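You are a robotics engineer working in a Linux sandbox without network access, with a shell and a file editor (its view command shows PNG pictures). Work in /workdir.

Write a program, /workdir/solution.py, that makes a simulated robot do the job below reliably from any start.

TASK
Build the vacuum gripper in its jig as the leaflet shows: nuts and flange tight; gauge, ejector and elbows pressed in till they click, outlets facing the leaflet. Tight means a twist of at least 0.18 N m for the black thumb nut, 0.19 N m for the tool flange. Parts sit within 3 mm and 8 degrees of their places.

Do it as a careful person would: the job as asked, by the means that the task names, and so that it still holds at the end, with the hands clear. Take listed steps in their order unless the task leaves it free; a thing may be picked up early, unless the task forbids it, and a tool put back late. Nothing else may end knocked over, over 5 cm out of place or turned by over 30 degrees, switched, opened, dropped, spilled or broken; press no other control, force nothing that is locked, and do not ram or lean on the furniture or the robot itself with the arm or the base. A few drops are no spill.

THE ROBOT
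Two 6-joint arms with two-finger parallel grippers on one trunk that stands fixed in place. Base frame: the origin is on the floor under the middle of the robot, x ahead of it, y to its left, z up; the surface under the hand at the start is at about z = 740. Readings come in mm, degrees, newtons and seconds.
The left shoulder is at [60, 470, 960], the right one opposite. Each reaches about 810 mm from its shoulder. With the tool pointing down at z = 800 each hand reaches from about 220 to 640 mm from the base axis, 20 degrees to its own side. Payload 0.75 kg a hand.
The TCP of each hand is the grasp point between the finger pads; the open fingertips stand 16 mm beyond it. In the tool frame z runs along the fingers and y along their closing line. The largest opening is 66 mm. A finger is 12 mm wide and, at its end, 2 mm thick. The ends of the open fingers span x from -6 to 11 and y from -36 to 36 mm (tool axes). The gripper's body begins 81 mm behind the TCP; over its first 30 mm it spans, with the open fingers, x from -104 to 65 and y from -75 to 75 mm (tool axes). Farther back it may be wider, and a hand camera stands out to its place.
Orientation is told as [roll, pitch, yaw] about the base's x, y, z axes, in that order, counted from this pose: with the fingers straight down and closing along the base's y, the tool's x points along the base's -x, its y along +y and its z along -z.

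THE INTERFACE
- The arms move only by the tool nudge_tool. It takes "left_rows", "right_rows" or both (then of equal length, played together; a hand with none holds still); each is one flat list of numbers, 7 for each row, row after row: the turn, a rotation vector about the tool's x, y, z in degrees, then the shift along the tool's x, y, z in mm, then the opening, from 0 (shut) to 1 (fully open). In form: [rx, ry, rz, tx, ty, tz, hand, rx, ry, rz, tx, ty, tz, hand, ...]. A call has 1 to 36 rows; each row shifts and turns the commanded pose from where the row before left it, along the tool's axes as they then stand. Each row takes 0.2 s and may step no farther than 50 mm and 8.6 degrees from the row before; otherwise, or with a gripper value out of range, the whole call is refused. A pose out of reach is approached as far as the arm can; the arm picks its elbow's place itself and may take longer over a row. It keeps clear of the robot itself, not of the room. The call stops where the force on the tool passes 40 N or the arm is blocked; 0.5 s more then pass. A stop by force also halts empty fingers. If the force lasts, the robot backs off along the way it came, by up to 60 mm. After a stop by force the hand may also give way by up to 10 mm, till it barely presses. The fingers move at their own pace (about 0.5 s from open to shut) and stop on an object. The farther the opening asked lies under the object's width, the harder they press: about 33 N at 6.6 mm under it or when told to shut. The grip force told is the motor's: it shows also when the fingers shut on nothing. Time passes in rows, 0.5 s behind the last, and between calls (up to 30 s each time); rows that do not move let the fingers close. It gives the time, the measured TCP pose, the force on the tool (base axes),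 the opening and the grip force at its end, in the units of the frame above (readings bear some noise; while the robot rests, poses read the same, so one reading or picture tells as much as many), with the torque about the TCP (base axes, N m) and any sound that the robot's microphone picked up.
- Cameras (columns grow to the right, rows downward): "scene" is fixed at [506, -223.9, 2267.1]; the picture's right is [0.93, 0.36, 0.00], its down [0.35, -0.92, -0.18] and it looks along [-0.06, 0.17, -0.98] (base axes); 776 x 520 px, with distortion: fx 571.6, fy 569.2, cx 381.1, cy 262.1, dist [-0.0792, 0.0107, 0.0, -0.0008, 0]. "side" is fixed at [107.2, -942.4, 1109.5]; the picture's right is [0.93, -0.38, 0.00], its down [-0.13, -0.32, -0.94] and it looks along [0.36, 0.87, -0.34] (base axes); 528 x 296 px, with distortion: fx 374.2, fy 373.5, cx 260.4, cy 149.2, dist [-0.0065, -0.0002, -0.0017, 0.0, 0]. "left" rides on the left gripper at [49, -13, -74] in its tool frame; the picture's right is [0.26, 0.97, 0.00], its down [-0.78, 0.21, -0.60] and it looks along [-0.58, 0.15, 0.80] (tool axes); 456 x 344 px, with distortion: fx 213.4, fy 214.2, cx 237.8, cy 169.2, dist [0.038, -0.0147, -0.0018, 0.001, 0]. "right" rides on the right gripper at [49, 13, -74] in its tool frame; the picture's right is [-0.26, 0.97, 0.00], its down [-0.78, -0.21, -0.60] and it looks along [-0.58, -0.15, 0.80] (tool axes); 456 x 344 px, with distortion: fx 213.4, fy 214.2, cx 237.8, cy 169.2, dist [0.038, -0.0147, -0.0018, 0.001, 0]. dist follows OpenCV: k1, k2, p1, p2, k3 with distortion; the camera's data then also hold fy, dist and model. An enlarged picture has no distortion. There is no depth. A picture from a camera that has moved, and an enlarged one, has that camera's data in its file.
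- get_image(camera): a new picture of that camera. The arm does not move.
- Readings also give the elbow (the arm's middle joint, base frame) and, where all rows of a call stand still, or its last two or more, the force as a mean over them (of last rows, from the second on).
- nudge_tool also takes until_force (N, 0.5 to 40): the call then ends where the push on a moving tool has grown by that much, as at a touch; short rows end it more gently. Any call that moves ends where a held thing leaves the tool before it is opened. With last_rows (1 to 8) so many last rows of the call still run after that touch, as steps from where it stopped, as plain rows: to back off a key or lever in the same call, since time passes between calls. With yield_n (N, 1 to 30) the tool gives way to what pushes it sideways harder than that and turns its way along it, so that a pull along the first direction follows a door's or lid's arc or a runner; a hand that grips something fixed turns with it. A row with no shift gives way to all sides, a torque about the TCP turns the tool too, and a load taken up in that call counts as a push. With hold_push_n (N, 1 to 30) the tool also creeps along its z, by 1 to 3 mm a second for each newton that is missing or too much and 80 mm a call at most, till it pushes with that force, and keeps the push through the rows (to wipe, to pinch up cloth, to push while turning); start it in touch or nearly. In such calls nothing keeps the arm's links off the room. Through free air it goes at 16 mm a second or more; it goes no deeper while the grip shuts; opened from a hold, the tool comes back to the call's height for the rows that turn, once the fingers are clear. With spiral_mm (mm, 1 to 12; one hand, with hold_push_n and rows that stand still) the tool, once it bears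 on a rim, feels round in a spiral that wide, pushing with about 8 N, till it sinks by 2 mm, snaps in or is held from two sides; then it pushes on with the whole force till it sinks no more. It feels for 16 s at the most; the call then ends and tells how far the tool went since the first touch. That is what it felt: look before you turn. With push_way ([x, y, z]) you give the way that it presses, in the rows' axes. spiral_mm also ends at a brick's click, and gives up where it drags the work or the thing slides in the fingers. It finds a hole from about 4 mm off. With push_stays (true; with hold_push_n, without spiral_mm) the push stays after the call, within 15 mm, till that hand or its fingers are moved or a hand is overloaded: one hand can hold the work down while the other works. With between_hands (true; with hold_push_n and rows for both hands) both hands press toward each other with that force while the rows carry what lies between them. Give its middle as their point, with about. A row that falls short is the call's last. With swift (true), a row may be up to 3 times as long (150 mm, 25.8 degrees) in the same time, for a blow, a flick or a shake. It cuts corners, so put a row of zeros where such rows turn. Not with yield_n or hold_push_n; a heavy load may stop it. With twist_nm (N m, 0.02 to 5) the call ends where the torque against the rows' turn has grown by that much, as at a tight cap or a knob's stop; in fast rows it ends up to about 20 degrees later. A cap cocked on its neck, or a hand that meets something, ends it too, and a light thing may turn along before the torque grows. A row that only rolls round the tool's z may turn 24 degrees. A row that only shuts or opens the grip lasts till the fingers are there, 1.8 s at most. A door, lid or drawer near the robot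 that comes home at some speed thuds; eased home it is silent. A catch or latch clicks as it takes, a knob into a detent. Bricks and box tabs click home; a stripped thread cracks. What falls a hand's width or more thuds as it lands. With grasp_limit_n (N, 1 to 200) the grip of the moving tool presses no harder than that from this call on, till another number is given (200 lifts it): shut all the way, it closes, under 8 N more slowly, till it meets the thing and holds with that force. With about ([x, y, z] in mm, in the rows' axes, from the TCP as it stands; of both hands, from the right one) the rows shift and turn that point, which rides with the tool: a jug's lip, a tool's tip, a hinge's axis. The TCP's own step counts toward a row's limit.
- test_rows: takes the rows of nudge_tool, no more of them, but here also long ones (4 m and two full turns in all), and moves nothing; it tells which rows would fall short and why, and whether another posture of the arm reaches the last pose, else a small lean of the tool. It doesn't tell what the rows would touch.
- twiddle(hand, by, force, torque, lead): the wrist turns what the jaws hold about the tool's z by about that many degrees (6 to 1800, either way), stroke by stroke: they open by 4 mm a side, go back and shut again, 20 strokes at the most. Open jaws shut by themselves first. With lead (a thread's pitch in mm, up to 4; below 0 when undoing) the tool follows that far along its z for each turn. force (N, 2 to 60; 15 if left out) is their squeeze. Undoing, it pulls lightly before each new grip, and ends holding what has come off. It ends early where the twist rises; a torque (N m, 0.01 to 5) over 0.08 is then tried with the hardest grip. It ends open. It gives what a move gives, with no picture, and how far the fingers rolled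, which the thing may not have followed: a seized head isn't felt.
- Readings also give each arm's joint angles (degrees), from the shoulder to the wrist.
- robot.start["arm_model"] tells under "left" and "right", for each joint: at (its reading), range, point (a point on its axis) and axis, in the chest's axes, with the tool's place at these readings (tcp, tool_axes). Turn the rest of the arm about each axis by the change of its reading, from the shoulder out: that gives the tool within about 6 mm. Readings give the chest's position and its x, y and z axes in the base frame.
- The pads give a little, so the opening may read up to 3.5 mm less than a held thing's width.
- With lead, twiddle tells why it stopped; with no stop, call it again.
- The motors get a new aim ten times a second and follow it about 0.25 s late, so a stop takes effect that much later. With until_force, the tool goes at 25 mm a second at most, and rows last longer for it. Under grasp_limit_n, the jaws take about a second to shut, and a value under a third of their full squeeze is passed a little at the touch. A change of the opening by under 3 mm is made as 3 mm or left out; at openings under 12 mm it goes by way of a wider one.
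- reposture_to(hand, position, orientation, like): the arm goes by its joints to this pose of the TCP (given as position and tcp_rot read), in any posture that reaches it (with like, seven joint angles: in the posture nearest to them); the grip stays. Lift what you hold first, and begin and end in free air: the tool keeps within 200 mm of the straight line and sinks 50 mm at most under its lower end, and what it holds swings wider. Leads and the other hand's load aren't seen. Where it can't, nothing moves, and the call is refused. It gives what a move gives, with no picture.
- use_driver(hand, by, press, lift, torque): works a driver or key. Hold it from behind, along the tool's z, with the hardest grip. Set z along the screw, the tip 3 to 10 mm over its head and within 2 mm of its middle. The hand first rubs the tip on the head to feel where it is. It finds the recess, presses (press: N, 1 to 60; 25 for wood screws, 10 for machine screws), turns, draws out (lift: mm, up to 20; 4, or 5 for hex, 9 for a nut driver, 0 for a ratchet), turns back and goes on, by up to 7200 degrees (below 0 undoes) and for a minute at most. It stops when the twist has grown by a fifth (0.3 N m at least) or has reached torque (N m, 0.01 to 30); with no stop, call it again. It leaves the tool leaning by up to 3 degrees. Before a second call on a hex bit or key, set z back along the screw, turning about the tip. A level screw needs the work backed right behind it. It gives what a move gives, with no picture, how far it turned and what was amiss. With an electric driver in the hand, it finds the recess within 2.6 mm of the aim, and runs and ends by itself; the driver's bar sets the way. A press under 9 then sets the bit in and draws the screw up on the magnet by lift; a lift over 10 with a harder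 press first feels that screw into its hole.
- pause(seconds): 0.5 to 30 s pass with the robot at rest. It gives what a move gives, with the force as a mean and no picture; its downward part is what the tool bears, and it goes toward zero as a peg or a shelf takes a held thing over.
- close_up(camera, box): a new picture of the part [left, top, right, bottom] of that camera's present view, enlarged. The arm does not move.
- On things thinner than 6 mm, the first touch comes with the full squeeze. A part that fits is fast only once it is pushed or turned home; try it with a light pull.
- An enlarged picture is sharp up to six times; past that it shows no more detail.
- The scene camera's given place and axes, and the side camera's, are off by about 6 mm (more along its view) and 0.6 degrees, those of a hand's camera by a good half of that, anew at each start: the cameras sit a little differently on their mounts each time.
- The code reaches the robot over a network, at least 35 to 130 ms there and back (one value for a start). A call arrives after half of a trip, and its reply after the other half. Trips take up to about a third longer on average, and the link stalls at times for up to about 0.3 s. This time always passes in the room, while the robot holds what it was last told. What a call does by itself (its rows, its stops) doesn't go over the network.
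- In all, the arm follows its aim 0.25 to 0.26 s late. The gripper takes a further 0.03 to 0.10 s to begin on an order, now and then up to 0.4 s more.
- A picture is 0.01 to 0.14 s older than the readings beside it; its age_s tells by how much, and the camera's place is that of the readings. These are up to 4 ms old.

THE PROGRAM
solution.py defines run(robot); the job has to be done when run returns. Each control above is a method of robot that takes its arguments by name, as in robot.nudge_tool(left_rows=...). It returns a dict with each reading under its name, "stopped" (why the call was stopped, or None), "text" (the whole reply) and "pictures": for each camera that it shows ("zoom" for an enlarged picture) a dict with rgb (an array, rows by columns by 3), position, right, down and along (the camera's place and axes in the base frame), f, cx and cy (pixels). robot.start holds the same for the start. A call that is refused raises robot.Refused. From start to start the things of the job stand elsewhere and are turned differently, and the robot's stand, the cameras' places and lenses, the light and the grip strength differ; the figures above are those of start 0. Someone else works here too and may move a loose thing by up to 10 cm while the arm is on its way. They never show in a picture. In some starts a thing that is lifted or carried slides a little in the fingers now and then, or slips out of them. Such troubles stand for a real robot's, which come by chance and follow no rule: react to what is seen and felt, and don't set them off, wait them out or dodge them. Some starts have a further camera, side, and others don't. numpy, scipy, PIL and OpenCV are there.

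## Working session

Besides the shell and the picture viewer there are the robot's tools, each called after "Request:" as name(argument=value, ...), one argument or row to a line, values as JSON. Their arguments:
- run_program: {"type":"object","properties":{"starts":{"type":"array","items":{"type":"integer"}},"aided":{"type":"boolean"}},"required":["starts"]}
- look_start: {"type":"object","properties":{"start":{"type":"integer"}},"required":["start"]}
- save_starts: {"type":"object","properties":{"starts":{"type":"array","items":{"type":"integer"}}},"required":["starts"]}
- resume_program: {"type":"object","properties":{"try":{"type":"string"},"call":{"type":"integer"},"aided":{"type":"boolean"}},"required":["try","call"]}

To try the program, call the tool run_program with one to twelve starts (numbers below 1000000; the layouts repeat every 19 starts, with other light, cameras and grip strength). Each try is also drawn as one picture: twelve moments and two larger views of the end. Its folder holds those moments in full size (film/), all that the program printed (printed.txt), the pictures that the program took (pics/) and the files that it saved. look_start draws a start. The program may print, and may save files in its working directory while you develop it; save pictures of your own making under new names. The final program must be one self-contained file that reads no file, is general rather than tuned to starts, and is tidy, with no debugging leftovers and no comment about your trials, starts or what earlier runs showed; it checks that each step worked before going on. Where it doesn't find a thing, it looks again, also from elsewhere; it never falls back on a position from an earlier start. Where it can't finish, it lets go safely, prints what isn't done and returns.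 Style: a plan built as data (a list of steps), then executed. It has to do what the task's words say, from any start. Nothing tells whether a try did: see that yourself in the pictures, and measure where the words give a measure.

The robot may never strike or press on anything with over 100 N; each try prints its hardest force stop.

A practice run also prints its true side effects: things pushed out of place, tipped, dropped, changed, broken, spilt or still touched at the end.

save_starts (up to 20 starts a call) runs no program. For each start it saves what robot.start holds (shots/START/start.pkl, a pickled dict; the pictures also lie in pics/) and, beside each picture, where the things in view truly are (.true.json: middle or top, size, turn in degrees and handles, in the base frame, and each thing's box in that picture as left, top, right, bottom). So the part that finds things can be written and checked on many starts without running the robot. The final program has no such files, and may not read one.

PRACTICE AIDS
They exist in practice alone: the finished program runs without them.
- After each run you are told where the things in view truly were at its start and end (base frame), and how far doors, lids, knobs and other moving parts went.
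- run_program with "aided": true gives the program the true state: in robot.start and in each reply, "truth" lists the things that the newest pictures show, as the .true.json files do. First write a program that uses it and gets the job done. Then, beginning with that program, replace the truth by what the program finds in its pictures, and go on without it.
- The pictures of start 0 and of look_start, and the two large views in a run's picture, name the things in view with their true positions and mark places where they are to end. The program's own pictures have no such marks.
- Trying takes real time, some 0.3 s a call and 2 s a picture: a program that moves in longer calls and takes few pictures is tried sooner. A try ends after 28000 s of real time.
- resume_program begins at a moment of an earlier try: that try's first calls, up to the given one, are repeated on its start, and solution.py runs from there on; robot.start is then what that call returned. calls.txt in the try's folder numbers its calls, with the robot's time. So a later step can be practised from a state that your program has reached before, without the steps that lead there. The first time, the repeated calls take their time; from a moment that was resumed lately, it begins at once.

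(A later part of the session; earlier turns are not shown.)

```bash
cd /workdir; cat src/c_vision.py
```

```text
# ---------------------------------------------------------------------------- pictures

def tone(rgb):
    """Brightness and two colour differences."""
    mix = np.array([[1 / 3, 1.2, -0.6], [1 / 3, -1.2, -0.6], [1 / 3, 0.0, 1.2]], np.float32)
    return np.asarray(rgb, np.float32) @ mix


class View:
    """A picture and the camera that took it."""

    def __init__(self, rgb, T, focal, centre, distortion=(0, 0, 0, 0, 0)):
        self.rgb, self.T = rgb, T
        self.focal, self.centre = np.array(focal, float), np.array(centre, float)
        self.distortion = np.array(distortion, float)
        self.size = np.array(rgb.shape[1::-1])
        self.tones = None

    @classmethod
    def of(cls, picture):
        axes = np.array([picture['right'], picture['down'], picture['along']], float).T
        T = pose(Rotation.from_matrix(axes).as_matrix(), picture['position'] - BENCH)
        return cls(picture['rgb'], T, (picture['f'], picture.get('fy', picture['f'])),
                   (picture['cx'], picture['cy']), picture.get('dist', np.zeros(5)))

    @property
    def eye(self):
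        return self.T[:3, 3]

    def project(self, points):
        local = (np.asarray(points, float) - self.eye) @ self.T[:3, :3]
        x, y = (local[..., i] / np.maximum(local[..., 2], 1.0) for i in (0, 1))
        k1, k2, p1, p2, k3 = self.distortion
        r = np.minimum(x * x + y * y, 2.5)
        gain = 1 + r * (k1 + r * (k2 + r * k3))
        bent = np.stack([x * gain + 2 * p1 * x * y + p2 * (r + 2 * x * x),
                         y * gain + 2 * p2 * x * y + p1 * (r + 2 * y * y)], -1)
        return bent * self.focal + self.centre

    def rays(self, pixels):
        flat = (np.asarray(pixels, float).reshape(-1, 2) - self.centre) / self.focal
        if self.distortion.any() and len(flat):
            flat = cv2.undistortPoints(flat[:, None], np.eye(3), self.distortion)[:, 0]
        return unit(np.c_[flat, np.ones(len(flat))] @ self.T[:3, :3].T)

    def on_plane(self, pixels, height=0.0):
        rays = self.rays(pixels)
        return self.eye + rays * (height - self.eye[2]) / np.minimum(rays[:, 2:], -1e-3)

    def scale(self, point):
        """Pixels for each mm at that point."""
        return self.focal[0] / max((point - self.eye) @ self.T[:3, 2], 20.0)

    def holds(self, pixels, margin=3):
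        return ((pixels > margin) & (pixels < self.size - 1 - margin)).all(-1)

    def balance(self, bench_colour):
        """Scales the colours so that the bench top gets its reference colour."""
        self.gain = np.float32(np.array(BEIGE) / np.maximum(bench_colour, 20))
        self.tones = cv2.GaussianBlur(tone(self.rgb * self.gain), (0, 0), 0.7)

    def expect(self, colours):
        """The tones that these colours take in this picture."""
        return tone(np.minimum(colours, 255 * self.gain))

    def sample(self, pixels, image=None):
        grid = np.asarray(pixels, np.float32).reshape(len(pixels), -1, 2)
        image = self.tones if image is None else image
        values = cv2.remap(image, grid[..., 0], grid[..., 1], cv2.INTER_LINEAR, borderMode=cv2.BORDER_REPLICATE)
        return values.reshape(pixels.shape[:-1] + (3,))


def cast(eye, rays, things):
    """For each ray: how far it goes, the colour it meets and the index of that thing (-1: the bench)."""
    depth = np.where(rays[:, 2] < -1e-3, -eye[2] / np.minimum(rays[:, 2], -1e-3), 1e6)
    colour = np.tile(np.array(BEIGE, float), (len(rays), 1))
    owner = np.full(len(rays), -1)
    for index, thing in enumerate(things):
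        origin, ways = carry(inverse(thing.T), eye), rays @ thing.T[:3, :3]
        offsets = thing.shape.centres - origin
        near = (ways @ offsets.T > 0) & ((offsets ** 2).sum(1) - (ways @ offsets.T) ** 2 < thing.shape.radii ** 2)
        for k in np.flatnonzero(near.any(0)):
            solid, chosen = thing.shape.solids[k], np.flatnonzero(near[:, k])
            slope = ways[chosen] @ solid.normals.T
            reach = (solid.offsets - solid.normals @ origin) / np.where(abs(slope) < 1e-9, 1e-9, slope)
            entries = np.where(slope < 0, reach, -np.inf)
            entry = entries.max(1)
            hit = (entry > 0) & (entry < np.where(slope >= 0, reach, np.inf).min(1)) & (entry < depth[chosen])
            upward = solid.normals[entries[hit].argmax(1)] @ thing.T[2, :3]
            chosen = chosen[hit]
            depth[chosen], owner[chosen] = entry[hit], index
            colour[chosen] = solid.side + (solid.top - solid.side) * np.maximum(upward, -0.3)[:, None]
    return depth, colour, owner


@dataclass
class Outline:
    """Points on the visible edges of a thing (in its frame), with their normals and contrasts in a picture."""
    points: np.ndarray
    pixels: np.ndarray
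    normals: np.ndarray
    contrasts: np.ndarray


def outline(view, thing, others, most=400):
    shape = thing.shape
    eye = carry(inverse(thing.T), view.eye)
    facing = ((eye - shape.edge_ends[:, :1]) * shape.edge_normals).sum(-1) > 0
    ends = shape.edge_ends[(facing[:, 0] != facing[:, 1]) | (facing.all(1) & shape.edge_sharp)]
    tips = view.project(carry(thing.T, ends))
    lengths = norm(ends[:, 1] - ends[:, 0]) * (view.holds(tips, -view.size[0]).any(1))
    total = np.r_[0, np.cumsum(lengths)]
    count = int(np.clip(total[-1] * view.scale(thing.T[:3, 3]) / 2.5, 20, most))
    along = (np.arange(count) + 0.5) / count * total[-1]
    which = np.clip(np.searchsorted(total, along) - 1, 0, len(ends) - 1)
    ways = unit(ends[which, 1] - ends[which, 0])
    points = ends[which, 0] + ways * (along - total[which])[:, None]
    placed = carry(thing.T, points)
    pixels = view.project(placed)
    normals = unit(view.project(carry(thing.T, points + 0.05 * ways)) - pixels)[:, ::-1] * [1, -1]
    keep = view.holds(pixels)
    points, placed, pixels, normals = points[keep], placed[keep], pixels[keep], normals[keep]
    sides = np.r_[pixels + 1.2 * normals, pixels - 1.2 * normals, pixels]
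    depth, colour, _ = cast(view.eye, view.rays(sides), [thing, *others])
    ahead, behind, _ = np.split(view.expect(colour), 3)
    beyond = (depth - np.tile(norm(placed - view.eye), 3)).reshape(3, -1)
    leeway = 3 + 4 / view.scale(thing.middle)
    keep = (beyond[2] > -0.8) & (beyond[:2].min(0) > -leeway) & (norm(ahead - behind) > 22)
    return Outline(points[keep], pixels[keep], normals[keep], (ahead - behind)[keep])


def match_edges(view, line, reach):
    """Searches along each normal for the expected contrast; gives the offsets and which were found."""
    spacing = max(0.5, reach / 10)
    steps = np.arange(-np.ceil(reach / spacing) - 2, np.ceil(reach / spacing) + 3) * spacing
    strip = view.sample(line.pixels[:, None] + steps[:, None] * line.normals[:, None])
    rise = (strip[:, 2:] - strip[:, :-2]) / (2 * spacing)
    slope = (rise * unit(line.contrasts)[:, None]).sum(-1)
    before, here, after = slope[:, :-2], slope[:, 1:-1], slope[:, 2:]
    steps, enough = steps[2:-2], 1.5 + 0.03 * norm(line.contrasts)[:, None]
    peaks = (here >= before) & (here > after) & (here > enough) & (here > 0.4 * norm(rise[:, 1:-1]))
    merit = peaks * np.minimum(here, 5 * enough) * np.exp(-(steps / reach) ** 2)
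    pick = np.arange(len(merit)), merit.argmax(1)
    bend = np.minimum(before[pick] - 2 * here[pick] + after[pick], -1e-6)
    offsets = steps[pick[1]] + spacing * np.clip(0.5 * (before[pick] - after[pick]) / bend, -1, 1)
    return offsets, merit[pick] > 0


def slide_outline(view, line, reach):
    """The shift, up to reach pixels, that lays an outline best on the picture's edges. Hue counts more than shade."""
    spacing, stress = max(1.0, reach / 16), np.float32([0.45, 1, 1])
    blurred = cv2.GaussianBlur(view.tones, (0, 0), 0.7 * spacing) * stress
    steps = np.arange(-reach, reach + 0.1, spacing)
    shifts = np.stack(np.meshgrid(steps, steps), -1).reshape(-1, 2)
    few = slice(None, None, len(line.pixels) // 150 + 1)
    spots, across = line.pixels[few, None] + shifts, spacing * line.normals[few, None]
    rise = view.sample(spots + across, blurred) - view.sample(spots - across, blurred)
    agree = (rise * unit(line.contrasts[few] * stress)[:, None]).sum(-1) / (norm(rise) + 10)
    merit = (agree * view.holds(spots)).mean(0) * (1 - 0.08 * (norm(shifts) / reach) ** 2)
    return shifts[merit.argmax()], merit.max()


@dataclass
class Fit:
    """A measured pose, the share of the outline that was found and the information about its twist."""
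    T: np.ndarray
    share: float = 0.0
    count: int = 0
    information: np.ndarray = None


def track(views, thing, others, spread, frame=None, search=0.0, reach=2.5):
    """Fits the pose of a thing to its edges in the pictures.

    spread tells how far it may be off, as a twist in frame (at its middle, with the world's axes,
    unless given). search is how far to look for it first, reach how far to look for each edge.
    """
    frame = shift(*thing.middle) if frame is None else frame
    spread, local = np.array(spread, float), inverse(frame) @ thing.T
    placed = lambda twist: frame @ from_twist(twist) @ local
    twist, fit = np.zeros(6), Fit(thing.T)
    for stage in ([search] if search else []) + [reach, 0.6 * reach, 0.4 * reach, 0.0, 0.0]:
        rough = bool(search) and stage == search
        search, moved, data, count = 0.0, thing.at(placed(twist)), [], 0
        for view in views:
            line = outline(view, moved, others)
            if len(line.points) < 8:
                continue
            window = max(max(stage, 0.7) * view.scale(moved.middle), 2.0)
            if rough:
                offsets = line.normals @ slide_outline(view, line, window)[0]
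                found, window = np.ones(len(offsets), bool), 4.0
            else:
                offsets, found = match_edges(view, line, window)
            count += len(found)
            data.append((view, line.points[found], line.normals[found],
                         (line.pixels * line.normals).sum(1)[found] + offsets[found], np.full(found.sum(), window)))
        if sum(len(item[1]) for item in data) < 8:
            return Fit(thing.T)
        windows = np.concatenate([item[4] for item in data])

        def misfit(twist):
            T = placed(twist)
            return np.concatenate([(view.project(carry(T, points)) * normals).sum(1) - aims
                                   for view, points, normals, aims, _ in data])

        errors = misfit(twist)
        slopes = np.stack([misfit(twist + 0.01 * e) - errors for e in np.eye(6)], 1) / 0.01
        step = np.zeros(6)
        for width in (1.0, 0.5, 0.3, 0.25):
            weights = 1 / (1 + ((errors + slopes @ step) / (width * windows)) ** 2) / (0.25 * windows) ** 2
            weights *= min(1.0, 40 / len(weights))
            information = slopes.T @ (slopes * weights[:, None])
            step = -np.linalg.solve(information + np.diag(spread ** -2), slopes.T @ (weights * errors) + twist / spread ** 2)
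        twist = twist + step
        fit = Fit(placed(twist), (abs(errors + slopes @ step) < 0.6 * windows).sum() / count, count, information)
    return fit
```

```bash
cd /workdir; cat src/d_survey.py
```

```text
# ---------------------------------------------------------------------------- the map from the scene camera

AREA = (150.0, 950.0), (-740.0, 740.0)
GRAIN = 0.7


def overhead(eye, rgb=None):
    """A view straight down from that place that covers the working area."""
    (near, far), (right, left) = AREA
    if rgb is None:
        rgb = np.zeros((int((far - near) / GRAIN), int((left - right) / GRAIN), 3), np.uint8)
    axes = np.array([[0, -1, 0], [-1, 0, 0], [0, 0, -1]])
    return View(rgb, pose(axes, eye), [eye[2] / GRAIN] * 2, ((left - eye[1]) / GRAIN, (far - eye[0]) / GRAIN))


def stitch(tiles):
    """Joins enlarged pictures of one camera into an overhead view."""
    view = overhead(tiles[0].eye)
    total, weights = np.zeros(view.rgb.shape, np.float32), np.zeros(view.rgb.shape[:2], np.float32)
    for tile in tiles:
        corners = np.array([[0, 0], [1, 0], [1, 1], [0, 1]]) * (tile.size - 1)
        warp = cv2.getPerspectiveTransform(np.float32(corners), np.float32(view.project(tile.on_plane(corners))))
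        ramps = [np.minimum(np.arange(n), np.arange(n)[::-1]) for n in tile.size]
        weight = cv2.warpPerspective(np.float32(np.minimum(ramps[0], ramps[1][:, None])), warp, view.size)
        total += cv2.warpPerspective(tile.rgb, warp, view.size) * weight[..., None]
        weights += weight
    view.rgb = np.uint8(total / np.maximum(weights, 1e-3)[..., None] + 0.5)
    middle = view.sample(view.project([(x, y, 0) for x in range(280, 680, 10) for y in range(-560, 560, 10)]), view.rgb)
    view.balance(np.median(middle[middle.any(1)], 0))
    return view


def scan(robot):
    """Takes enlarged scene pictures over the whole working area and joins them."""
    scene = View.of(robot.start['pictures']['scene'])
    grid = [(x, y, 0) for x in np.linspace(*AREA[0], 30) for y in np.linspace(*AREA[1], 50)]
    pixels = scene.project(grid)
    pixels = pixels[scene.holds(pixels, 0)]
    size = scene.size / np.clip(1 / (GRAIN * scene.scale(np.array([450.0, 0, 0]))), 2, 6)
    low, high = np.maximum(pixels.min(0) - 4, 0), np.minimum(pixels.max(0) + 4, scene.size)
    starts = [np.linspace(a, b - s, int(np.ceil((b - a - s) / (0.92 * s))) + 1) for a, b, s in zip(low, high, size)]
    tiles = []
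    for corner in itertools.product(*starts):
        if (abs(pixels - corner - size / 2) < size / 2).all(1).any():
            window = [float(value) for value in (*corner, *(corner + size))]
            tiles.append(View.of(robot.close_up(camera='scene', box=window)['pictures']['zoom']))
    return stitch(tiles)


def blanked(view, things):
    """The view, blacked out where it shows these things."""
    grid = np.stack(np.meshgrid(*(np.arange(2, n, 4) for n in view.size)), -1)
    covered = cv2.dilate(np.uint8(render(view, things, grid)[1] >= 0), np.ones((5, 5)))
    view.rgb = view.rgb * (cv2.resize(covered, view.size, interpolation=cv2.INTER_NEAREST) == 0)[..., None]
    return view


def render(view, things, pixels):
    _, colour, owner = cast(view.eye, view.rays(pixels), things)
    return view.expect(colour).reshape(pixels.shape[:2] + (3,)), owner.reshape(pixels.shape[:2])


def find_large(view, kind, yaws, known, centre=(480, 0)):
    """Finds a large flat thing anywhere in an overhead view by its whole look."""
    step, shape = 5, SHAPES[kind]
    image = cv2.resize(view.tones, None, fx=1 / step, fy=1 / step, interpolation=cv2.INTER_AREA)
    for thing in known:
        covered = cv2.convexHull(np.int32(view.project(carry(thing.T, thing.shape.corners)) / step))
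        cv2.fillConvexPoly(image, covered, tone(BEIGE).tolist())
    image = np.clip(image - tone(BEIGE), -70, 70)
    margin, found = 40, []
    image = cv2.copyMakeBorder(image, *[margin] * 4, cv2.BORDER_CONSTANT)
    for yaw in yaws:
        thing = Thing(kind, shape, shift(*centre) @ turn('z', yaw))
        corners = view.project(carry(thing.T, shape.corners))
        low, high = corners.min(0) - 4 * step, corners.max(0) + 4 * step
        grid = np.stack(np.meshgrid(*(np.arange(a, b, step / 2) for a, b in zip(low, high))), -1)
        look = cv2.resize(render(view, [thing], grid)[0], None, fx=0.5, fy=0.5, interpolation=cv2.INTER_AREA)
        look = np.clip(look - tone(BEIGE), -70, 70)
        mask = cv2.dilate(np.float32(norm(look) > 5), np.ones((7, 7)))
        product = cv2.matchTemplate(image, look, cv2.TM_CCORR)
        power = cv2.matchTemplate((image ** 2).sum(-1), mask, cv2.TM_CCORR) + 100 * mask.sum()
        _, likeness, _, corner = cv2.minMaxLoc(product / np.sqrt(power * (look ** 2).sum()))
        moved = (np.array(corner) - margin + 0.25) * step - low
        way = np.diff(view.on_plane([low, low + moved], shape.middle[2]), axis=0)[0]
        found.append((likeness, thing.at(shift(*way) @ thing.T)))
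    fits = []
    for _, thing in sorted(found, key=lambda item: -item[0])[:3]:
        fits.append(track([view], thing, known, (10, 10, 0.01, 0.01, 0.01, 5), reach=12))
        fits[-1] = track([view], thing.at(fits[-1].T), known, (3, 3, 0.01, 0.01, 0.01, 2))
    best = max(fits, key=lambda fit: fit.share * fit.count)
    return Thing(kind, shape, best.T), best


def find_bar(view, known):
    """Finds the bar and tells its ends apart by the two coloured rings."""
    bar, fit = find_large(view, 'bar', range(0, 360, 4), known)
    rings = [view.sample(view.project(carry(bar.T @ shift(0, y, 20), drum(20, (0, 0.1), BLUE).corners)))[:, 2].mean()
             for y in (90, -90)]
    return bar.at(bar.T @ turn('z', 0 if rings[0] > rings[1] else 180)), fit


# Each colour, with the most glare that is expected on it.
PALETTE = {BEIGE: 0.0, BLACK: 0.45, DARK: 0.3, GREY: 0.3, LIGHT: 0.2, WHITE: 0.2, METAL: 0.2, GREEN: 0.35,
           BLUE: 0.3, ORANGE: 0.3, BRASS: 0.7, NAVY: 0.2, BROWN: 0.3}
# In glare, little but its bolt holes shows of the flange from afar.
DRILLED = Shape(*SHAPES['flange'].solids, *(spot(5.6, 52, BLACK, at) for at in itertools.product((-12.4, 12.4), repeat=2)))


def find_bench(bare):
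    """The mask of the bench top, from that of its bare patches."""
    rim = max(cv2.findContours(bare, cv2.RETR_EXTERNAL, cv2.CHAIN_APPROX_SIMPLE)[0], key=cv2.contourArea)
    bench = cv2.fillConvexPoly(np.zeros(bare.shape, np.uint8), cv2.convexHull(rim), 1)
    bench[int(np.median([np.flatnonzero(column)[-1] for column in bare.T if column.any()])):] = 0
    return cv2.erode(bench, np.ones((5, 5))) > 0


class Survey:
    """Explains an overhead view, thing by thing. costs tells for each colour how badly it fits each pixel."""

    def __init__(self, view, bench=None):
        self.view = view
        small = cv2.resize(view.rgb, None, fx=0.5, fy=0.5, interpolation=cv2.INTER_AREA)
        seen = cv2.erode(np.uint8(small.max(-1) > 0), np.ones((5, 5))) > 0
        ratios = small * view.gain / BEIGE
        bare = (np.ptp(ratios, axis=-1) < 0.11 * ratios.mean(-1)) & (abs(ratios.mean(-1) - 0.9) < 0.35)
        bare = cv2.morphologyEx(np.uint8(bare), cv2.MORPH_OPEN, np.ones((11, 11)))
        self.bench = (find_bench(bare) if bench is None else bench) & seen
        light = cv2.blur(ratios.mean(-1) * bare, (91, 91)) + 1e-3
        light /= cv2.blur(np.float32(bare), (91, 91)) + 1e-3
        levels = np.minimum(small * view.gain / light[..., None] // 5, 63).astype(int)
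        levels, index = np.unique(levels.reshape(-1, 3) @ [4096, 64, 1], return_inverse=True)
        tones = tone(np.stack([levels // 4096, levels // 64 % 64, levels % 64], -1) * 5 + 2.5) * [0.6, 1, 1]
        self.costs = {}
        for colour, most in PALETTE.items():
            least = np.full(len(levels), 30.0)
            for shade, glare in itertools.product(np.arange(0.45, 1.06, 0.05), np.linspace(0, most, 8)):
                look = view.expect(shade * np.array(colour) + 255 * glare) * [0.6, 1, 1]
                least = np.minimum(least, norm(tones - look) + 15 * glare + 12 * abs(shade - 1))
            self.costs[colour] = np.float32(least[index].reshape(bare.shape))
        self.unexplained = self.costs[BEIGE] * self.bench
        self.things = []

    def paint(self, thing, corner=(0, 0), size=None):
        """For each colour of a thing, a mask of where it shows."""
        colours = list({solid.colour: 0 for solid in thing.shape.solids})
        canvas = np.zeros(self.bench.shape if size is None else size[::-1], np.uint8)
        for solid in sorted(thing.shape.solids, key=lambda solid: carry(thing.T, solid.corners)[:, 2].max()):
            pixels = (self.view.project(carry(thing.T, solid.corners)) - 0.5) / 2 - corner
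            cv2.fillConvexPoly(canvas, cv2.convexHull(np.int32(16 * pixels + 0.5)), 1 + colours.index(solid.colour), shift=4)
        return {colour: canvas == 1 + k for k, colour in enumerate(colours)}

    def accept(self, thing, margin=3):
        """Adds a thing; its pixels are explained from now on."""
        self.things.append(thing)
        for colour, mask in self.paint(thing).items():
            mask = cv2.dilate(np.uint8(mask), np.ones((margin, margin))) > 0
            self.unexplained[mask] = np.minimum(self.unexplained, self.costs[colour] * (thing.kind != 'leaflet'))[mask]

    def find_leaflet(self):
        """The wedge that covers the most of what is not bench, beyond the work."""
        foreign = cv2.morphologyEx(np.uint8(self.unexplained > 20), cv2.MORPH_CLOSE, np.ones((5, 5)))
        merit = cv2.resize(np.float32(foreign - 0.5) * self.bench, None, fx=0.25, fy=0.25, interpolation=cv2.INTER_AREA)
        margin, best = 60, (-np.inf, None)
        merit = cv2.copyMakeBorder(merit, *[margin] * 4, cv2.BORDER_CONSTANT)
        place = np.array([700.0, 0.0, 0.0])
        for yaws in (range(-45, 46, 5), range(-45, 46), range(-45, 46)):
            best = -np.inf, None
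            for yaw in yaws:
                leaflet = Thing('leaflet', SHAPES['leaflet'], shift(*place) @ turn('z', yaw))
                pixels = self.view.project(carry(leaflet.T, leaflet.shape.corners)) / 8
                low = pixels.min(0)
                wedge = cv2.fillConvexPoly(np.zeros(np.int32(np.ptp(pixels, axis=0))[::-1] + 2, np.float32),
                                           cv2.convexHull(np.int32(pixels - low + 0.5)), 1)
                _, covered, _, corner = cv2.minMaxLoc(cv2.matchTemplate(merit, wedge, cv2.TM_CCORR))
                way = np.diff(self.view.on_plane([8 * low, 8 * (np.array(corner) - margin + 0.5)]), axis=0)[0]
                best = max(best, (covered, leaflet.at(shift(*way) @ leaflet.T)), key=lambda item: item[0])
            place = best[1].T[:3, 3]
        return best[1]

    def match(self, thing, reach):
        """Slides a thing by up to reach pixels to where it explains the most; gives that gain and the thing there."""
        pixels = (self.view.project(carry(thing.T, thing.shape.corners)) - 0.5) / 2
        corner = np.int32(pixels.min(0)) - 1
        size = np.int32(pixels.max(0)) + 2 - corner
        centre = [float(value) for value in corner + (size - 1) / 2]
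        window = lambda image: cv2.getRectSubPix(image, (size + 2 * reach).tolist(), centre)
        gain = sum(cv2.matchTemplate(window(self.unexplained) - window(self.costs[colour]), np.float32(mask), cv2.TM_CCORR)
                   for colour, mask in self.paint(thing, corner, size).items())
        _, best, _, at = cv2.minMaxLoc(gain)
        way = np.diff(self.view.on_plane([2 * corner, 2 * (corner + at - reach)], thing.middle[2]), axis=0)[0]
        return best, thing.at(shift(*way) @ thing.T)

    def candidates(self, kind, count):
        """The likeliest poses for parts of a kind."""
        shape, fold = (DRILLED, 4) if kind == 'flange' else (SHAPES[kind], FOLDS[kind])
        masks, found = self.paint(Thing(kind, shape, shift(450) @ RESTS[kind][0])), []
        hints = sum(np.sqrt(mask.sum()) * cv2.GaussianBlur(np.maximum(self.unexplained - self.costs[colour] - 4, 0), (0, 0), 7)
                    for colour, mask in masks.items())
        for _ in range(count + 4):
            pixel = cv2.minMaxLoc(hints)[3]
            cv2.circle(hints, pixel, 20, 0, -1)
            place = self.view.on_plane([2 * np.array(pixel)], 15)[0] * [1, 1, 0]
            for rest in RESTS[kind]:
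                tried = [self.match(Thing(kind, shape, shift(*place) @ turn('z', yaw) @ rest), 16)
                         for yaw in range(0, 360 // fold if abs(rest[2, 2]) > 0.99 else 360, 15)]
                found += [thing for gain, thing in sorted(tried, key=lambda item: -item[0])[:2] if gain > 0]
        return found

    def find_parts(self, wanted):
        """Finds up to so many parts of each kind, the plainest first."""
        pool, wanted = [], dict(wanted)
        for kind, count in wanted.items():
            for thing in self.candidates(kind, count) if count else []:
                fit = track([self.view], thing, self.things, (2, 2, 0.01, 0.01, 0.01, 6), reach=3)
                usual = abs(thing.T[2, 2] - RESTS[kind][0][2, 2]) < 0.1
                if fit.share > 0.35:
                    pool.append((fit.share * (1.0 if usual else 0.85), thing.at(fit.T)))
        found = []
        while pool:
            merits = [share ** 2 * (self.match(thing, 1)[0] + 500 * share) for share, thing in pool]
            if max(merits) < 300:
                break
            share, part = pool[int(np.argmax(merits))]
            self.accept(part)
            part.shape = SHAPES[part.kind]
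            found.append(part)
            wanted[part.kind] -= 1
            pool = [item for item in pool if wanted[item[1].kind] and norm(item[1].middle[:2] - part.middle[:2]) > 17]
        return found + (self.find_parts(wanted) if found else [])


def bedded(part, plates):
    """The part as it comes to rest, tipped if need be, on the bench and on these flat things."""
    dots = np.vstack([np.linspace(a, b, int(norm(b - a) / 2.5) + 2) for a, b in part.shape.edge_ends])
    tips = np.array(list(itertools.product(range(-40, 41, 4), repeat=2)))
    centre = carry(part.T, part.shape.skin.mean(0))
    poses = shift(*centre) @ turn('x', tips[:, 0]) @ turn('y', tips[:, 1]) @ shift(*-centre) @ part.T
    points = np.array([carry(T, dots) for T in poses])
    lifts = -points[..., 2]
    for plate in plates:
        *half, height = plate.shape.solids[0].corners.max(0)
        lifts = np.where((abs(carry(inverse(plate.T), points)[..., :2]) < half).all(-1), height - points[..., 2], lifts)
    best = (lifts.max(1) + 0.02 * norm(tips)).argmin()
    return shift(z=lifts[best].max()) @ poses[best]


def gap_between(thing, others, limit):
    points = carry(thing.T, thing.shape.skin)
    return clearance(points, np.zeros(len(points)), others, limit)


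def is_round(thing):
    """Whether a turn about the vertical leaves the thing alike."""
    return FOLDS.get(thing.kind) == 24 and abs(thing.T[2, 2]) > 0.9
```

```bash
cd /workdir; cat src/e_arm.py
```

```text
# ---------------------------------------------------------------------------- the arms

UPPER_ARM, FOREARM, TOOL = 305.8, 300.0, 200.0
JOINT_RANGE = np.array([[-100, -60, 17, -115, 14, -165], [100, 80, 150, 115, 121, 165]])
PLAY = np.array([0.28, 0.8, 0.25, 0.08, 0.05, 0.2])
SAG = np.array([0.0, 0.5, 0.3, 0.0, 0.3, 0.0])
STIFFNESS = np.array([43.0, 265.0, 227.0, 10.4, 37.0, 10.4])  # N m for each radian
OPEN = 66.0


def forward(q):
    """The tool's pose from the shoulder; q may be a stack of joint angles."""
    q = np.moveaxis(q, -1, 0)
    return (turn('z', q[0]) @ turn('y', q[1]) @ shift(z=UPPER_ARM) @ turn('y', q[2]) @ shift(z=FOREARM)
            @ turn('z', q[3]) @ turn('y', q[4]) @ turn('z', q[5]) @ shift(z=TOOL))


def backward(T):
    """The joint angles for a pose from the shoulder. Out of reach, the elbow angle is negative."""
    x, y, z = np.moveaxis(T[..., :3, 3] - TOOL * T[..., :3, 2], -1, 0)
    cosine = (x * x + y * y + z * z - UPPER_ARM ** 2 - FOREARM ** 2) / (2 * UPPER_ARM * FOREARM)
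    elbow = np.arccos(np.clip(cosine, -1, 1))
    shoulder = np.arctan2(np.hypot(x, y), z) - np.arctan2(FOREARM * np.sin(elbow), UPPER_ARM + FOREARM * np.cos(elbow))
    swing, shoulder, elbow = np.degrees([np.arctan2(y, x), shoulder, elbow])
    M = turn('y', -shoulder - elbow) @ turn('z', -swing) @ T
    wrist = np.degrees([np.arctan2(M[..., 1, 2], M[..., 0, 2]), np.arccos(np.clip(M[..., 2, 2], -1, 1)),
                        np.arctan2(M[..., 2, 1], -M[..., 2, 0])])
    return np.stack([swing, shoulder, np.where(cosine > 1, -90.0, elbow), *wrist], -1)


def strain(q):
    """Zero for an easy posture, growing toward the joints' limits and infinite beyond them."""
    room = np.minimum(q - JOINT_RANGE[0], JOINT_RANGE[1] - q)
    cost = (np.clip(1 - room / np.array([15, 5, 28, 40, 18, 30]), 0, 1) ** 2).sum(-1)
    return np.where(room.min(-1) < 0, np.inf, cost)


class Arm:
    """One arm. Its joints have offsets, found by calibration, and play, taken up by leading the command."""

    def __init__(self, robot, side):
        self.robot, self.side, self.sign = robot, side, 1 if side == 'left' else -1
        self.shoulder = np.add(robot.start['arm_model'][side]['point'][1], robot.start['chest position']) - BENCH
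        self.clicked = False
        self.read(robot.start)
        self.lens = View.of(robot.start['pictures'][side])
        self.errors, self.sightings = np.zeros(17), []
        self.told_mount = inverse(self.hand) @ self.lens.T
        self.bench_colour = np.array(BEIGE)
        self.lead, self.excess, self.opening = np.zeros(6), np.zeros(6), OPEN
        self.load, self.mishaps = None, []

    def read(self, reply):
        self.reply = reply
        rotation = Rotation.from_euler('xyz', reply[f'{self.side}_tcp_rot'], degrees=True).as_matrix()
        self.q = backward(pose(rotation, reply[f'{self.side}_position'] - BENCH - self.shoulder) @ DOWN)
        self.width, self.force, self.moment = (reply[f'{self.side}_{name}'] for name in ('width', 'force', 'moment'))
        self.clicked |= any('snap' in line or 'click' in line for line in reply['text'].splitlines() if 'heard' in line)

    def place_of(self, q, errors=None):
        """Where the hand truly is at these joint readings."""
        errors = self.errors if errors is None else errors
        return shift(*self.shoulder + errors[6:9]) @ forward(q + errors[:6] + self.droop(q, errors))

    def joints_for(self, T):
        q = backward(shift(*-self.shoulder - self.errors[6:9]) @ T) - self.errors[:6]
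        return q - self.droop(q, self.errors)

    @staticmethod
    def droop(q, errors):
        """The bend of shoulder and elbow under the arm's own weight."""
        upper, fore = np.sin(np.radians(q[..., 1])), np.sin(np.radians(q[..., 1] + q[..., 2]))
        return np.stack([0 * upper, errors[15] * (upper + 0.6 * fore), errors[16] * fore, *[0 * upper] * 3], -1)

    @property
    def hand(self):
        return self.place_of(self.q)

    @property
    def mount(self):
        return self.told_mount @ from_twist(self.errors[9:15])

    # ------------------------------------------------------------------------ moving

    @staticmethod
    def rows_for(commands, opening):
        """The rows between these commanded joint angles; a step that is too long for one row is split."""
        poses, rows = forward(np.array(commands) - SAG), []
        for step in inverse(poses[:-1]) @ poses[1:]:
            twist = to_twist(step)
            count = int(max(norm(twist[:3]) / 49.0, norm(twist[3:]) / 8.5)) + 1
            for k in range(count):
                part = to_twist(inverse(from_twist(twist * k / count)) @ from_twist(twist * (k + 1) / count))
                rows += [*part[3:], *part[:3], np.clip(opening / OPEN, 0, 1)]
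        return [float(value) for value in rows]

    def send(self, commands, **options):
        self.read(self.robot.nudge_tool(**{f'{self.side}_rows': self.rows_for(commands, self.opening)}, **options))
        self.lead = commands[-1] - self.q

    def follow(self, path, opening=None, **options):
        """Plays a list of joint readings, one to a row; tells whether it was stopped.

        What the joints fall short of, beyond their play, adds up in excess.
        """
        self.opening = self.opening if opening is None else opening
        for first in range(0, len(path), 32):
            before, at, lead, way = self.q, self.q, self.lead, np.zeros(6)
            commands = [at + lead]
            for q in path[first:first + 32]:
                moving = abs(q - at) > 0.03
                way = np.where(moving, np.sign(q - at), way)
                lead = np.where(moving, way * np.maximum(way * lead, 0.7 * PLAY), lead)
                at = np.where(moving, q, at)
                commands.append(q + lead)
            self.send(commands, **options)
            went = (way != 0) & (abs(self.q - before) > 0.15)
            lead = np.where(went, way * PLAY, np.clip(self.lead, -2 * PLAY, 2 * PLAY))
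            self.lead, self.excess = lead, self.excess + self.lead - lead
            if self.reply['stopped']:
                self.excess = np.zeros(6)
                return True
        return False

    def move(self, path, opening=None):
        """Follows a path through free air."""
        stopped = self.follow(path, opening)
        self.excess = np.zeros(6)
        if stopped:
            raise Trouble('the hand met something')

    def relax(self):
        """Takes back the push that has built up against something."""
        self.send(np.linspace(self.q + self.lead + self.excess, self.q, 4))
        self.lead, self.excess = np.zeros(6), np.zeros(6)

    def grip(self, opening):
        self.follow([self.q], opening)

    def spaced(self, start, goal, pace=32.0):
        """Rows for a move by the joints."""
        trail = forward(np.linspace(start, goal, 9))
        steps = np.array([to_twist(step) for step in inverse(trail[:-1]) @ trail[1:]])
        count = 8 * max(norm(steps[:, :3]).max() / pace, norm(steps[:, 3:]).max() / 5.5)
        return list(np.linspace(start, goal, int(count) + 2)[1:])

    def straight(self, goal, pace=12.0, start=None):
        """Rows for a straight move of the hand."""
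        start = self.hand if start is None else start
        step = to_twist(inverse(start) @ goal)
        count = int(max(norm(step[:3]) / pace, norm(step[3:]) / 5.0)) + 1
        path = self.joints_for(np.array([between(start, goal, (k + 1) / count) for k in range(count)]))
        if path[:, 2].min() < 4:
            raise Trouble('out of reach')
        return list(path)

    def miss(self, goal, point):
        hand = self.hand
        return np.r_[carry(goal, point) - carry(hand, point), to_twist(goal @ inverse(hand))[3:]]

    def slopes(self, point):
        """How a point of the hand shifts, and the hand turns, for each degree of each joint."""
        return np.array([self.miss(T, point) for T in self.place_of(self.q + 0.1 * np.eye(6))]).T / 0.1

    def correction(self, goal, point, weights):
        """Joint readings that bring a point of the hand to its goal, sparing joints that would have to reverse."""
        slopes, wanted = self.slopes(point) * weights[:, None], self.miss(goal, point) * weights
        damping = np.full(6, 0.02)
        for _ in range(3):
            change = np.linalg.solve(slopes.T @ slopes + np.diag(damping), slopes.T @ wanted)
            slack = np.maximum(0.7 * PLAY - np.sign(change) * self.lead, 0)
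            damping = np.maximum(damping, 0.05 * slack / (abs(change) + 0.02) * (slopes ** 2).sum(0) * (slack > abs(change)))
        return self.q + change

    def settle(self, goal, point=TIP, across=0.8, along=1.5, angle=1.2, tries=5):
        """Corrects until the point is within these bounds of its goal; tells whether it got there."""
        weights = 1 / np.array([across, across, along, angle, angle, angle])
        for attempt in range(tries + 1):
            miss = self.miss(goal, point) * weights
            if max(norm(miss[:2]), abs(miss[2]), norm(miss[3:])) < 1:
                return True
            if attempt < tries:
                self.follow(self.spaced(self.q, self.q + 0.8 * (self.correction(goal, point, weights) - self.q), 12.0))
        return False

    def lower(self, goal, point, pace=1.5, patience=6.0):
        """Lowers a point of the hand step by step, steering it over its goal, till it is there or sinks no more.

        Gives the height that is left.
        """
        weights, idle = 1 / np.array([0.5, 0.5, 1.0, 1.5, 1.5, 1.5]), 0.0
        height = lowest = -self.miss(goal, point)[2]
        while height > 0.4 and idle < (3 if self.force[2] > 9 else patience if self.force[2] > 5.5 else 3 * patience):
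            step = min(pace, height + 0.5)
            aim = shift(z=height - step) @ between(shift(z=-height) @ self.hand, goal, 0.7)
            if self.follow(self.spaced(self.q, self.correction(aim, point, weights), 12.0)):
                break
            height = -self.miss(goal, point)[2]
            lowest, idle = (height, 0.0) if height < lowest - 0.7 else (lowest, idle + step)
        return height

    def press(self, point, most=34.0, step=2.0):
        """Pushes a point of the hand straight down, harder and harder, till something clicks."""
        start, weights = self.hand, 1 / np.array([0.5, 0.5, 1.0, 1.5, 1.5, 1.5])
        self.lead, self.excess = self.lead + self.excess, np.zeros(6)
        for _ in range(int(1.6 * most / step)):
            slopes, miss = self.slopes(point), self.miss(start, point) * [1, 1, 0, 1, 1, 1]
            harder = -np.degrees(np.degrees(slopes[2]) * step / 1000 / STIFFNESS)
            back = np.linalg.lstsq(slopes * weights[:, None], miss * weights, rcond=1e-3)[0]
            self.send([self.q + self.lead, self.q + self.lead + harder + back])
            if self.reply['stopped']:
                self.lead = np.zeros(6)
            if self.clicked or self.reply['stopped'] or self.force[2] > most or norm(miss[:2]) > 5:
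                break
        self.relax()

    # ------------------------------------------------------------------------ keeping clear

    @staticmethod
    def balls(hands, width, load=None):
        balls = gripper_balls(round(width))
        if load is not None:
            points = carry(load.T, load.shape.skin)
            balls = np.vstack([balls, np.c_[points, np.ones(len(points))]])
        centres = np.concatenate([carry(T, balls[:, :3]) for T in hands])
        return centres, np.tile(balls[:, 3], len(hands))

    def room(self, hands, width, things, load=None, limit=60.0):
        centres, radii = self.balls(hands, width, load)
        return clearance(centres, radii, things, min(limit, (centres[:, 2] - radii).min()))

    def body_room(self, postures, width):
        """The gap to the robot's body: the true one or the one that its controller reckons with, whichever is less."""
        hands = np.concatenate([shift(*-self.errors[6:9]) @ self.place_of(postures), self.place_of(postures - SAG, np.zeros(17))])
        hands = hands[hands[:, 0, 3] < 400]
        return clearance(*self.balls(hands, width), [BODY], 30.0) if len(hands) else 30.0

    def raised(self, q, height, radius=590.0):
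        """The posture with hand and load that high at least and the wrist drawn in to that distance at most."""
        T = self.place_of(q)
        T[2, 3] += max(0.0, height - self.balls([T], OPEN, self.load)[0][:, 2].min())
        wrist = T[:3, 3] - TOOL * T[:3, 2] - self.shoulder
        span = np.sqrt(max(radius ** 2 - wrist[2] ** 2, 1e4))
        T[:2, 3] -= wrist[:2] * max(0.0, 1 - span / norm(wrist[:2]))
        return self.joints_for(T).clip(*JOINT_RANGE)

    def travel(self, goal, things, opening=None):
        """Goes to a posture through free air, by the lowest way that keeps well clear, and slowly with the arm stretched."""
        if strain(goal) == np.inf:
            raise Trouble('out of reach')
        width, ends = max(self.width, opening or 0), np.array([self.q, goal])
        ends_room, ends_body = self.room(self.place_of(ends), width, things, self.load, 25.0), self.body_room(ends, width)
        routes = [[self.raised(self.q, *way), self.raised(goal, *way), goal]
                  for way in ((110, 590), (160, 590), (210, 580), (160, 480), (240, 480), (280, 420))]
        if norm(self.place_of(goal)[:3, 3] - self.hand[:3, 3]) < 90:
            routes.insert(0, [goal])
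        options = []
        for route in routes:
            legs = [(a, b) for a, b in zip([self.q] + route, route) if abs(a - b).max() > 0.05] or [(goal, goal)]
            trail = np.array([q for a, b in legs for q in self.spaced(a, b, 14.0)])
            hands = self.place_of(trail)
            apart = np.minimum(norm(hands[:, :3, 3] - self.hand[:3, 3]), norm(hands[:, :3, 3] - hands[-1, :3, 3]))
            needs = np.minimum(ends_room - 4 + 0.25 * apart, 30.0).round(-1).clip(ends_room - 4)
            rooms = {need: self.room(hands[needs == need], width, things, self.load) for need in set(needs)}
            off_body = self.body_room(trail, width) - min(ends_body, 20.0) + 2
            if min(rooms.values()) > min(ends_room - 10, 10) and off_body > -8:
                options.append((min(off_body, *(room - need for need, room in rooms.items())), legs))
                if options[-1][0] >= 0:
                    break
        if not options:
            raise Trouble('no clear way')
        legs = max(options, key=lambda option: option[0])[1]
        self.move([q for a, b in legs for q in self.spaced(a, b, 32.0 if min(a[2], b[2]) > 40 else 15.0)], opening)

    def tucked(self, swing):
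        return self.joints_for(shift(*self.shoulder[:2]) @ turn('z', swing) @ shift(360, 0, 280) @ DOWN)

    def park(self):
        """Swings the arm out to its side, clear of the other arm and of the scene camera's view."""
        if self.sign * self.q[0] < 80:
            way = [self.q, self.raised(self.q, 170), self.tucked(self.q[0]), self.tucked(88 * self.sign)]
            self.move([q for a, b in zip(way, way[1:]) for q in self.spaced(a, b, 38.0)])

    def wake(self):
        if self.sign * self.q[0] > 40:
            self.move(self.spaced(self.q, self.tucked(10 * self.sign), 42.0))

    # ------------------------------------------------------------------------ seeing

    def look(self, things, points=None):
        """A picture of the hand camera, enlarged round the points if any, placed by the calibration."""
        if points is None:
            picture = self.robot.get_image(camera=self.side)['pictures'][self.side]
        else:
            self.lens.T = self.hand @ self.mount
            pixels, size = self.lens.project(points).reshape(-1, 2), self.lens.size
            half = np.clip((np.ptp(pixels, axis=0) / size).max() * 0.55 + 0.03, 0.17, 0.5) * size
            middle = np.clip((pixels.min(0) + pixels.max(0)) / 2, half, size - half)
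            window = [float(value) for value in (*(middle - half), *(middle + half))]
            picture = self.robot.close_up(camera=self.side, box=window)['pictures']['zoom']
        view = View.of(picture)
        view.T, view.q, view.width = self.hand @ self.mount, self.q, self.width
        pixels = np.stack(np.meshgrid(*(np.linspace(5, n - 5, 30) for n in view.size)), -1).reshape(-1, 2)
        spots = view.on_plane(pixels)
        bare = cast(view.eye, view.rays(pixels), things)[2] < 0
        bare &= (abs(spots[:, 0] - 520) < 270) & (abs(spots[:, 1]) < 620)
        if bare.sum() > 25:
            colours = view.sample(pixels[bare], view.rgb)
            self.bench_colour = np.median(colours[colours.sum(1) >= np.percentile(colours.sum(1), 35)], 0)
        view.balance(self.bench_colour)
        return view

    # ------------------------------------------------------------------------ calibrating

    def viewpoints(self, jig, things, count):
        """Postures, as different as can be, from which the hand camera sees much of the jig."""
        random = np.random.default_rng(0).uniform(-1, 1, (6, 1500))
        aims = jig.T[:3, 3] + [-70, 110 * self.sign, 200] + random[:3].T * [130, 230, 45]
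        hands = turn('z', 95 * random[3] - 40 * self.sign) @ turn('y', 28 * random[4]) @ turn('x', 25 * random[5]) @ DOWN
        hands[:, :3, 3] = aims
        marks = carry(jig.T, [(0, y, 20) for y in range(-180, 181, 30)])
        choices = []
        for hand, q in zip(hands, self.joints_for(hands)):
            self.lens.T = hand @ self.mount
            pixels = self.lens.project(marks)
            seen = self.lens.holds(pixels, 25) & (pixels[:, 1] < 110 + 1.4 * np.maximum(70 - abs(pixels[:, 0] - 240), 0))
            if seen.sum() >= 6 and strain(q) < 0.7 and hand[0, 3] > 270 and self.room([hand], OPEN, things, limit=70) >= 60:
                choices.append((seen.sum() * self.lens.scale(marks[seen].mean(0)), q))
        if len(choices) < count:
            raise Trouble('no view of the jig')
        pool = np.array([q for _, q in sorted(choices, key=lambda item: -item[0])])
        chosen = [pool[0]]
        while len(chosen) < count:
            apart = norm((pool[:, None] - chosen) / [12, 20, 25, 25, 25, 60]).min(1)
            chosen.append(pool[apart.argmax()])
        ordered = [chosen.pop(0)]
        while chosen:
            ordered.append(chosen.pop(int(norm(np.array(chosen) - ordered[-1]).argmin())))
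        return ordered

    def sight(self, view, jig, things):
        """Adds the camera's pose as the jig shows it, and fits the arm's errors to all such sightings."""
        unsure = len(self.sightings) < 3
        view.T = self.place_of(view.q) @ self.mount
        others = things + [fingers(self.place_of(view.q), view.width)]
        fits = []
        for roll in (0, -3, 3, -6, 6) if unsure else (0,):
            guess = jig.at(view.T @ turn('z', roll) @ inverse(view.T) @ jig.T)
            fit = track([view], guess, others, (15, 15, 15, 5, 5, 3), view.T, search=60 if unsure else 25, reach=7)
            fits.append(track([view], jig.at(fit.T), others, (9, 9, 9, 3, 3, 3), view.T, reach=3))
        fit = max(fits, key=lambda fit: fit.share * fit.count)
        if fit.share > 0.55 and fit.count > 60:
            self.learn(view.q, jig.T @ inverse(fit.T) @ view.T, fit, 0.3, 0.05)
        return fit

    def sight_fingers(self, views):
        """Adds the camera's place on the hand as the fingertips show it."""
        hand, width = self.hand, views[0].width
        for view in views:
            view.T = hand @ self.mount
        fit = track(views, fingers(hand, width, 0, 1), [fingers(hand, width, 1)], (3, 3, 3, 0.4, 0.4, 0.4), views[0].T, reach=4)
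        if fit.share > 0.5:
            self.learn(None, inverse(fit.T) @ views[0].T, fit, 0.15, 0.1)
        return fit

    def learn(self, q, seen, fit, blur, turn_blur):
        """Fits the arm's errors to all sightings: joint offsets, shoulder place, camera mount and droop."""
        covariance = inverse(fit.information + 1e-4 * np.eye(6)) + np.diag([blur] * 3 + [turn_blur] * 3) ** 2
        self.sightings.append((q, seen, np.linalg.cholesky(inverse(covariance)).T))
        usual = np.array([2.5] * 6 + [12, 12, 6] + [4, 4, 6, 0.45, 0.45, 0.45] + [0.4, 0.4])

        def misfit(errors):
            mount = self.told_mount @ from_twist(errors[9:15])
            return np.concatenate([root @ to_twist(inverse(mount if q is None else self.place_of(q, errors) @ mount) @ seen)
                                   for q, seen, root in self.sightings] + [errors / usual])

        result = least_squares(misfit, self.errors, loss='soft_l1', f_scale=2.0, x_scale=usual)
        self.errors, self.residuals = result.x, result.fun[:-len(usual)].reshape(-1, 6)
```

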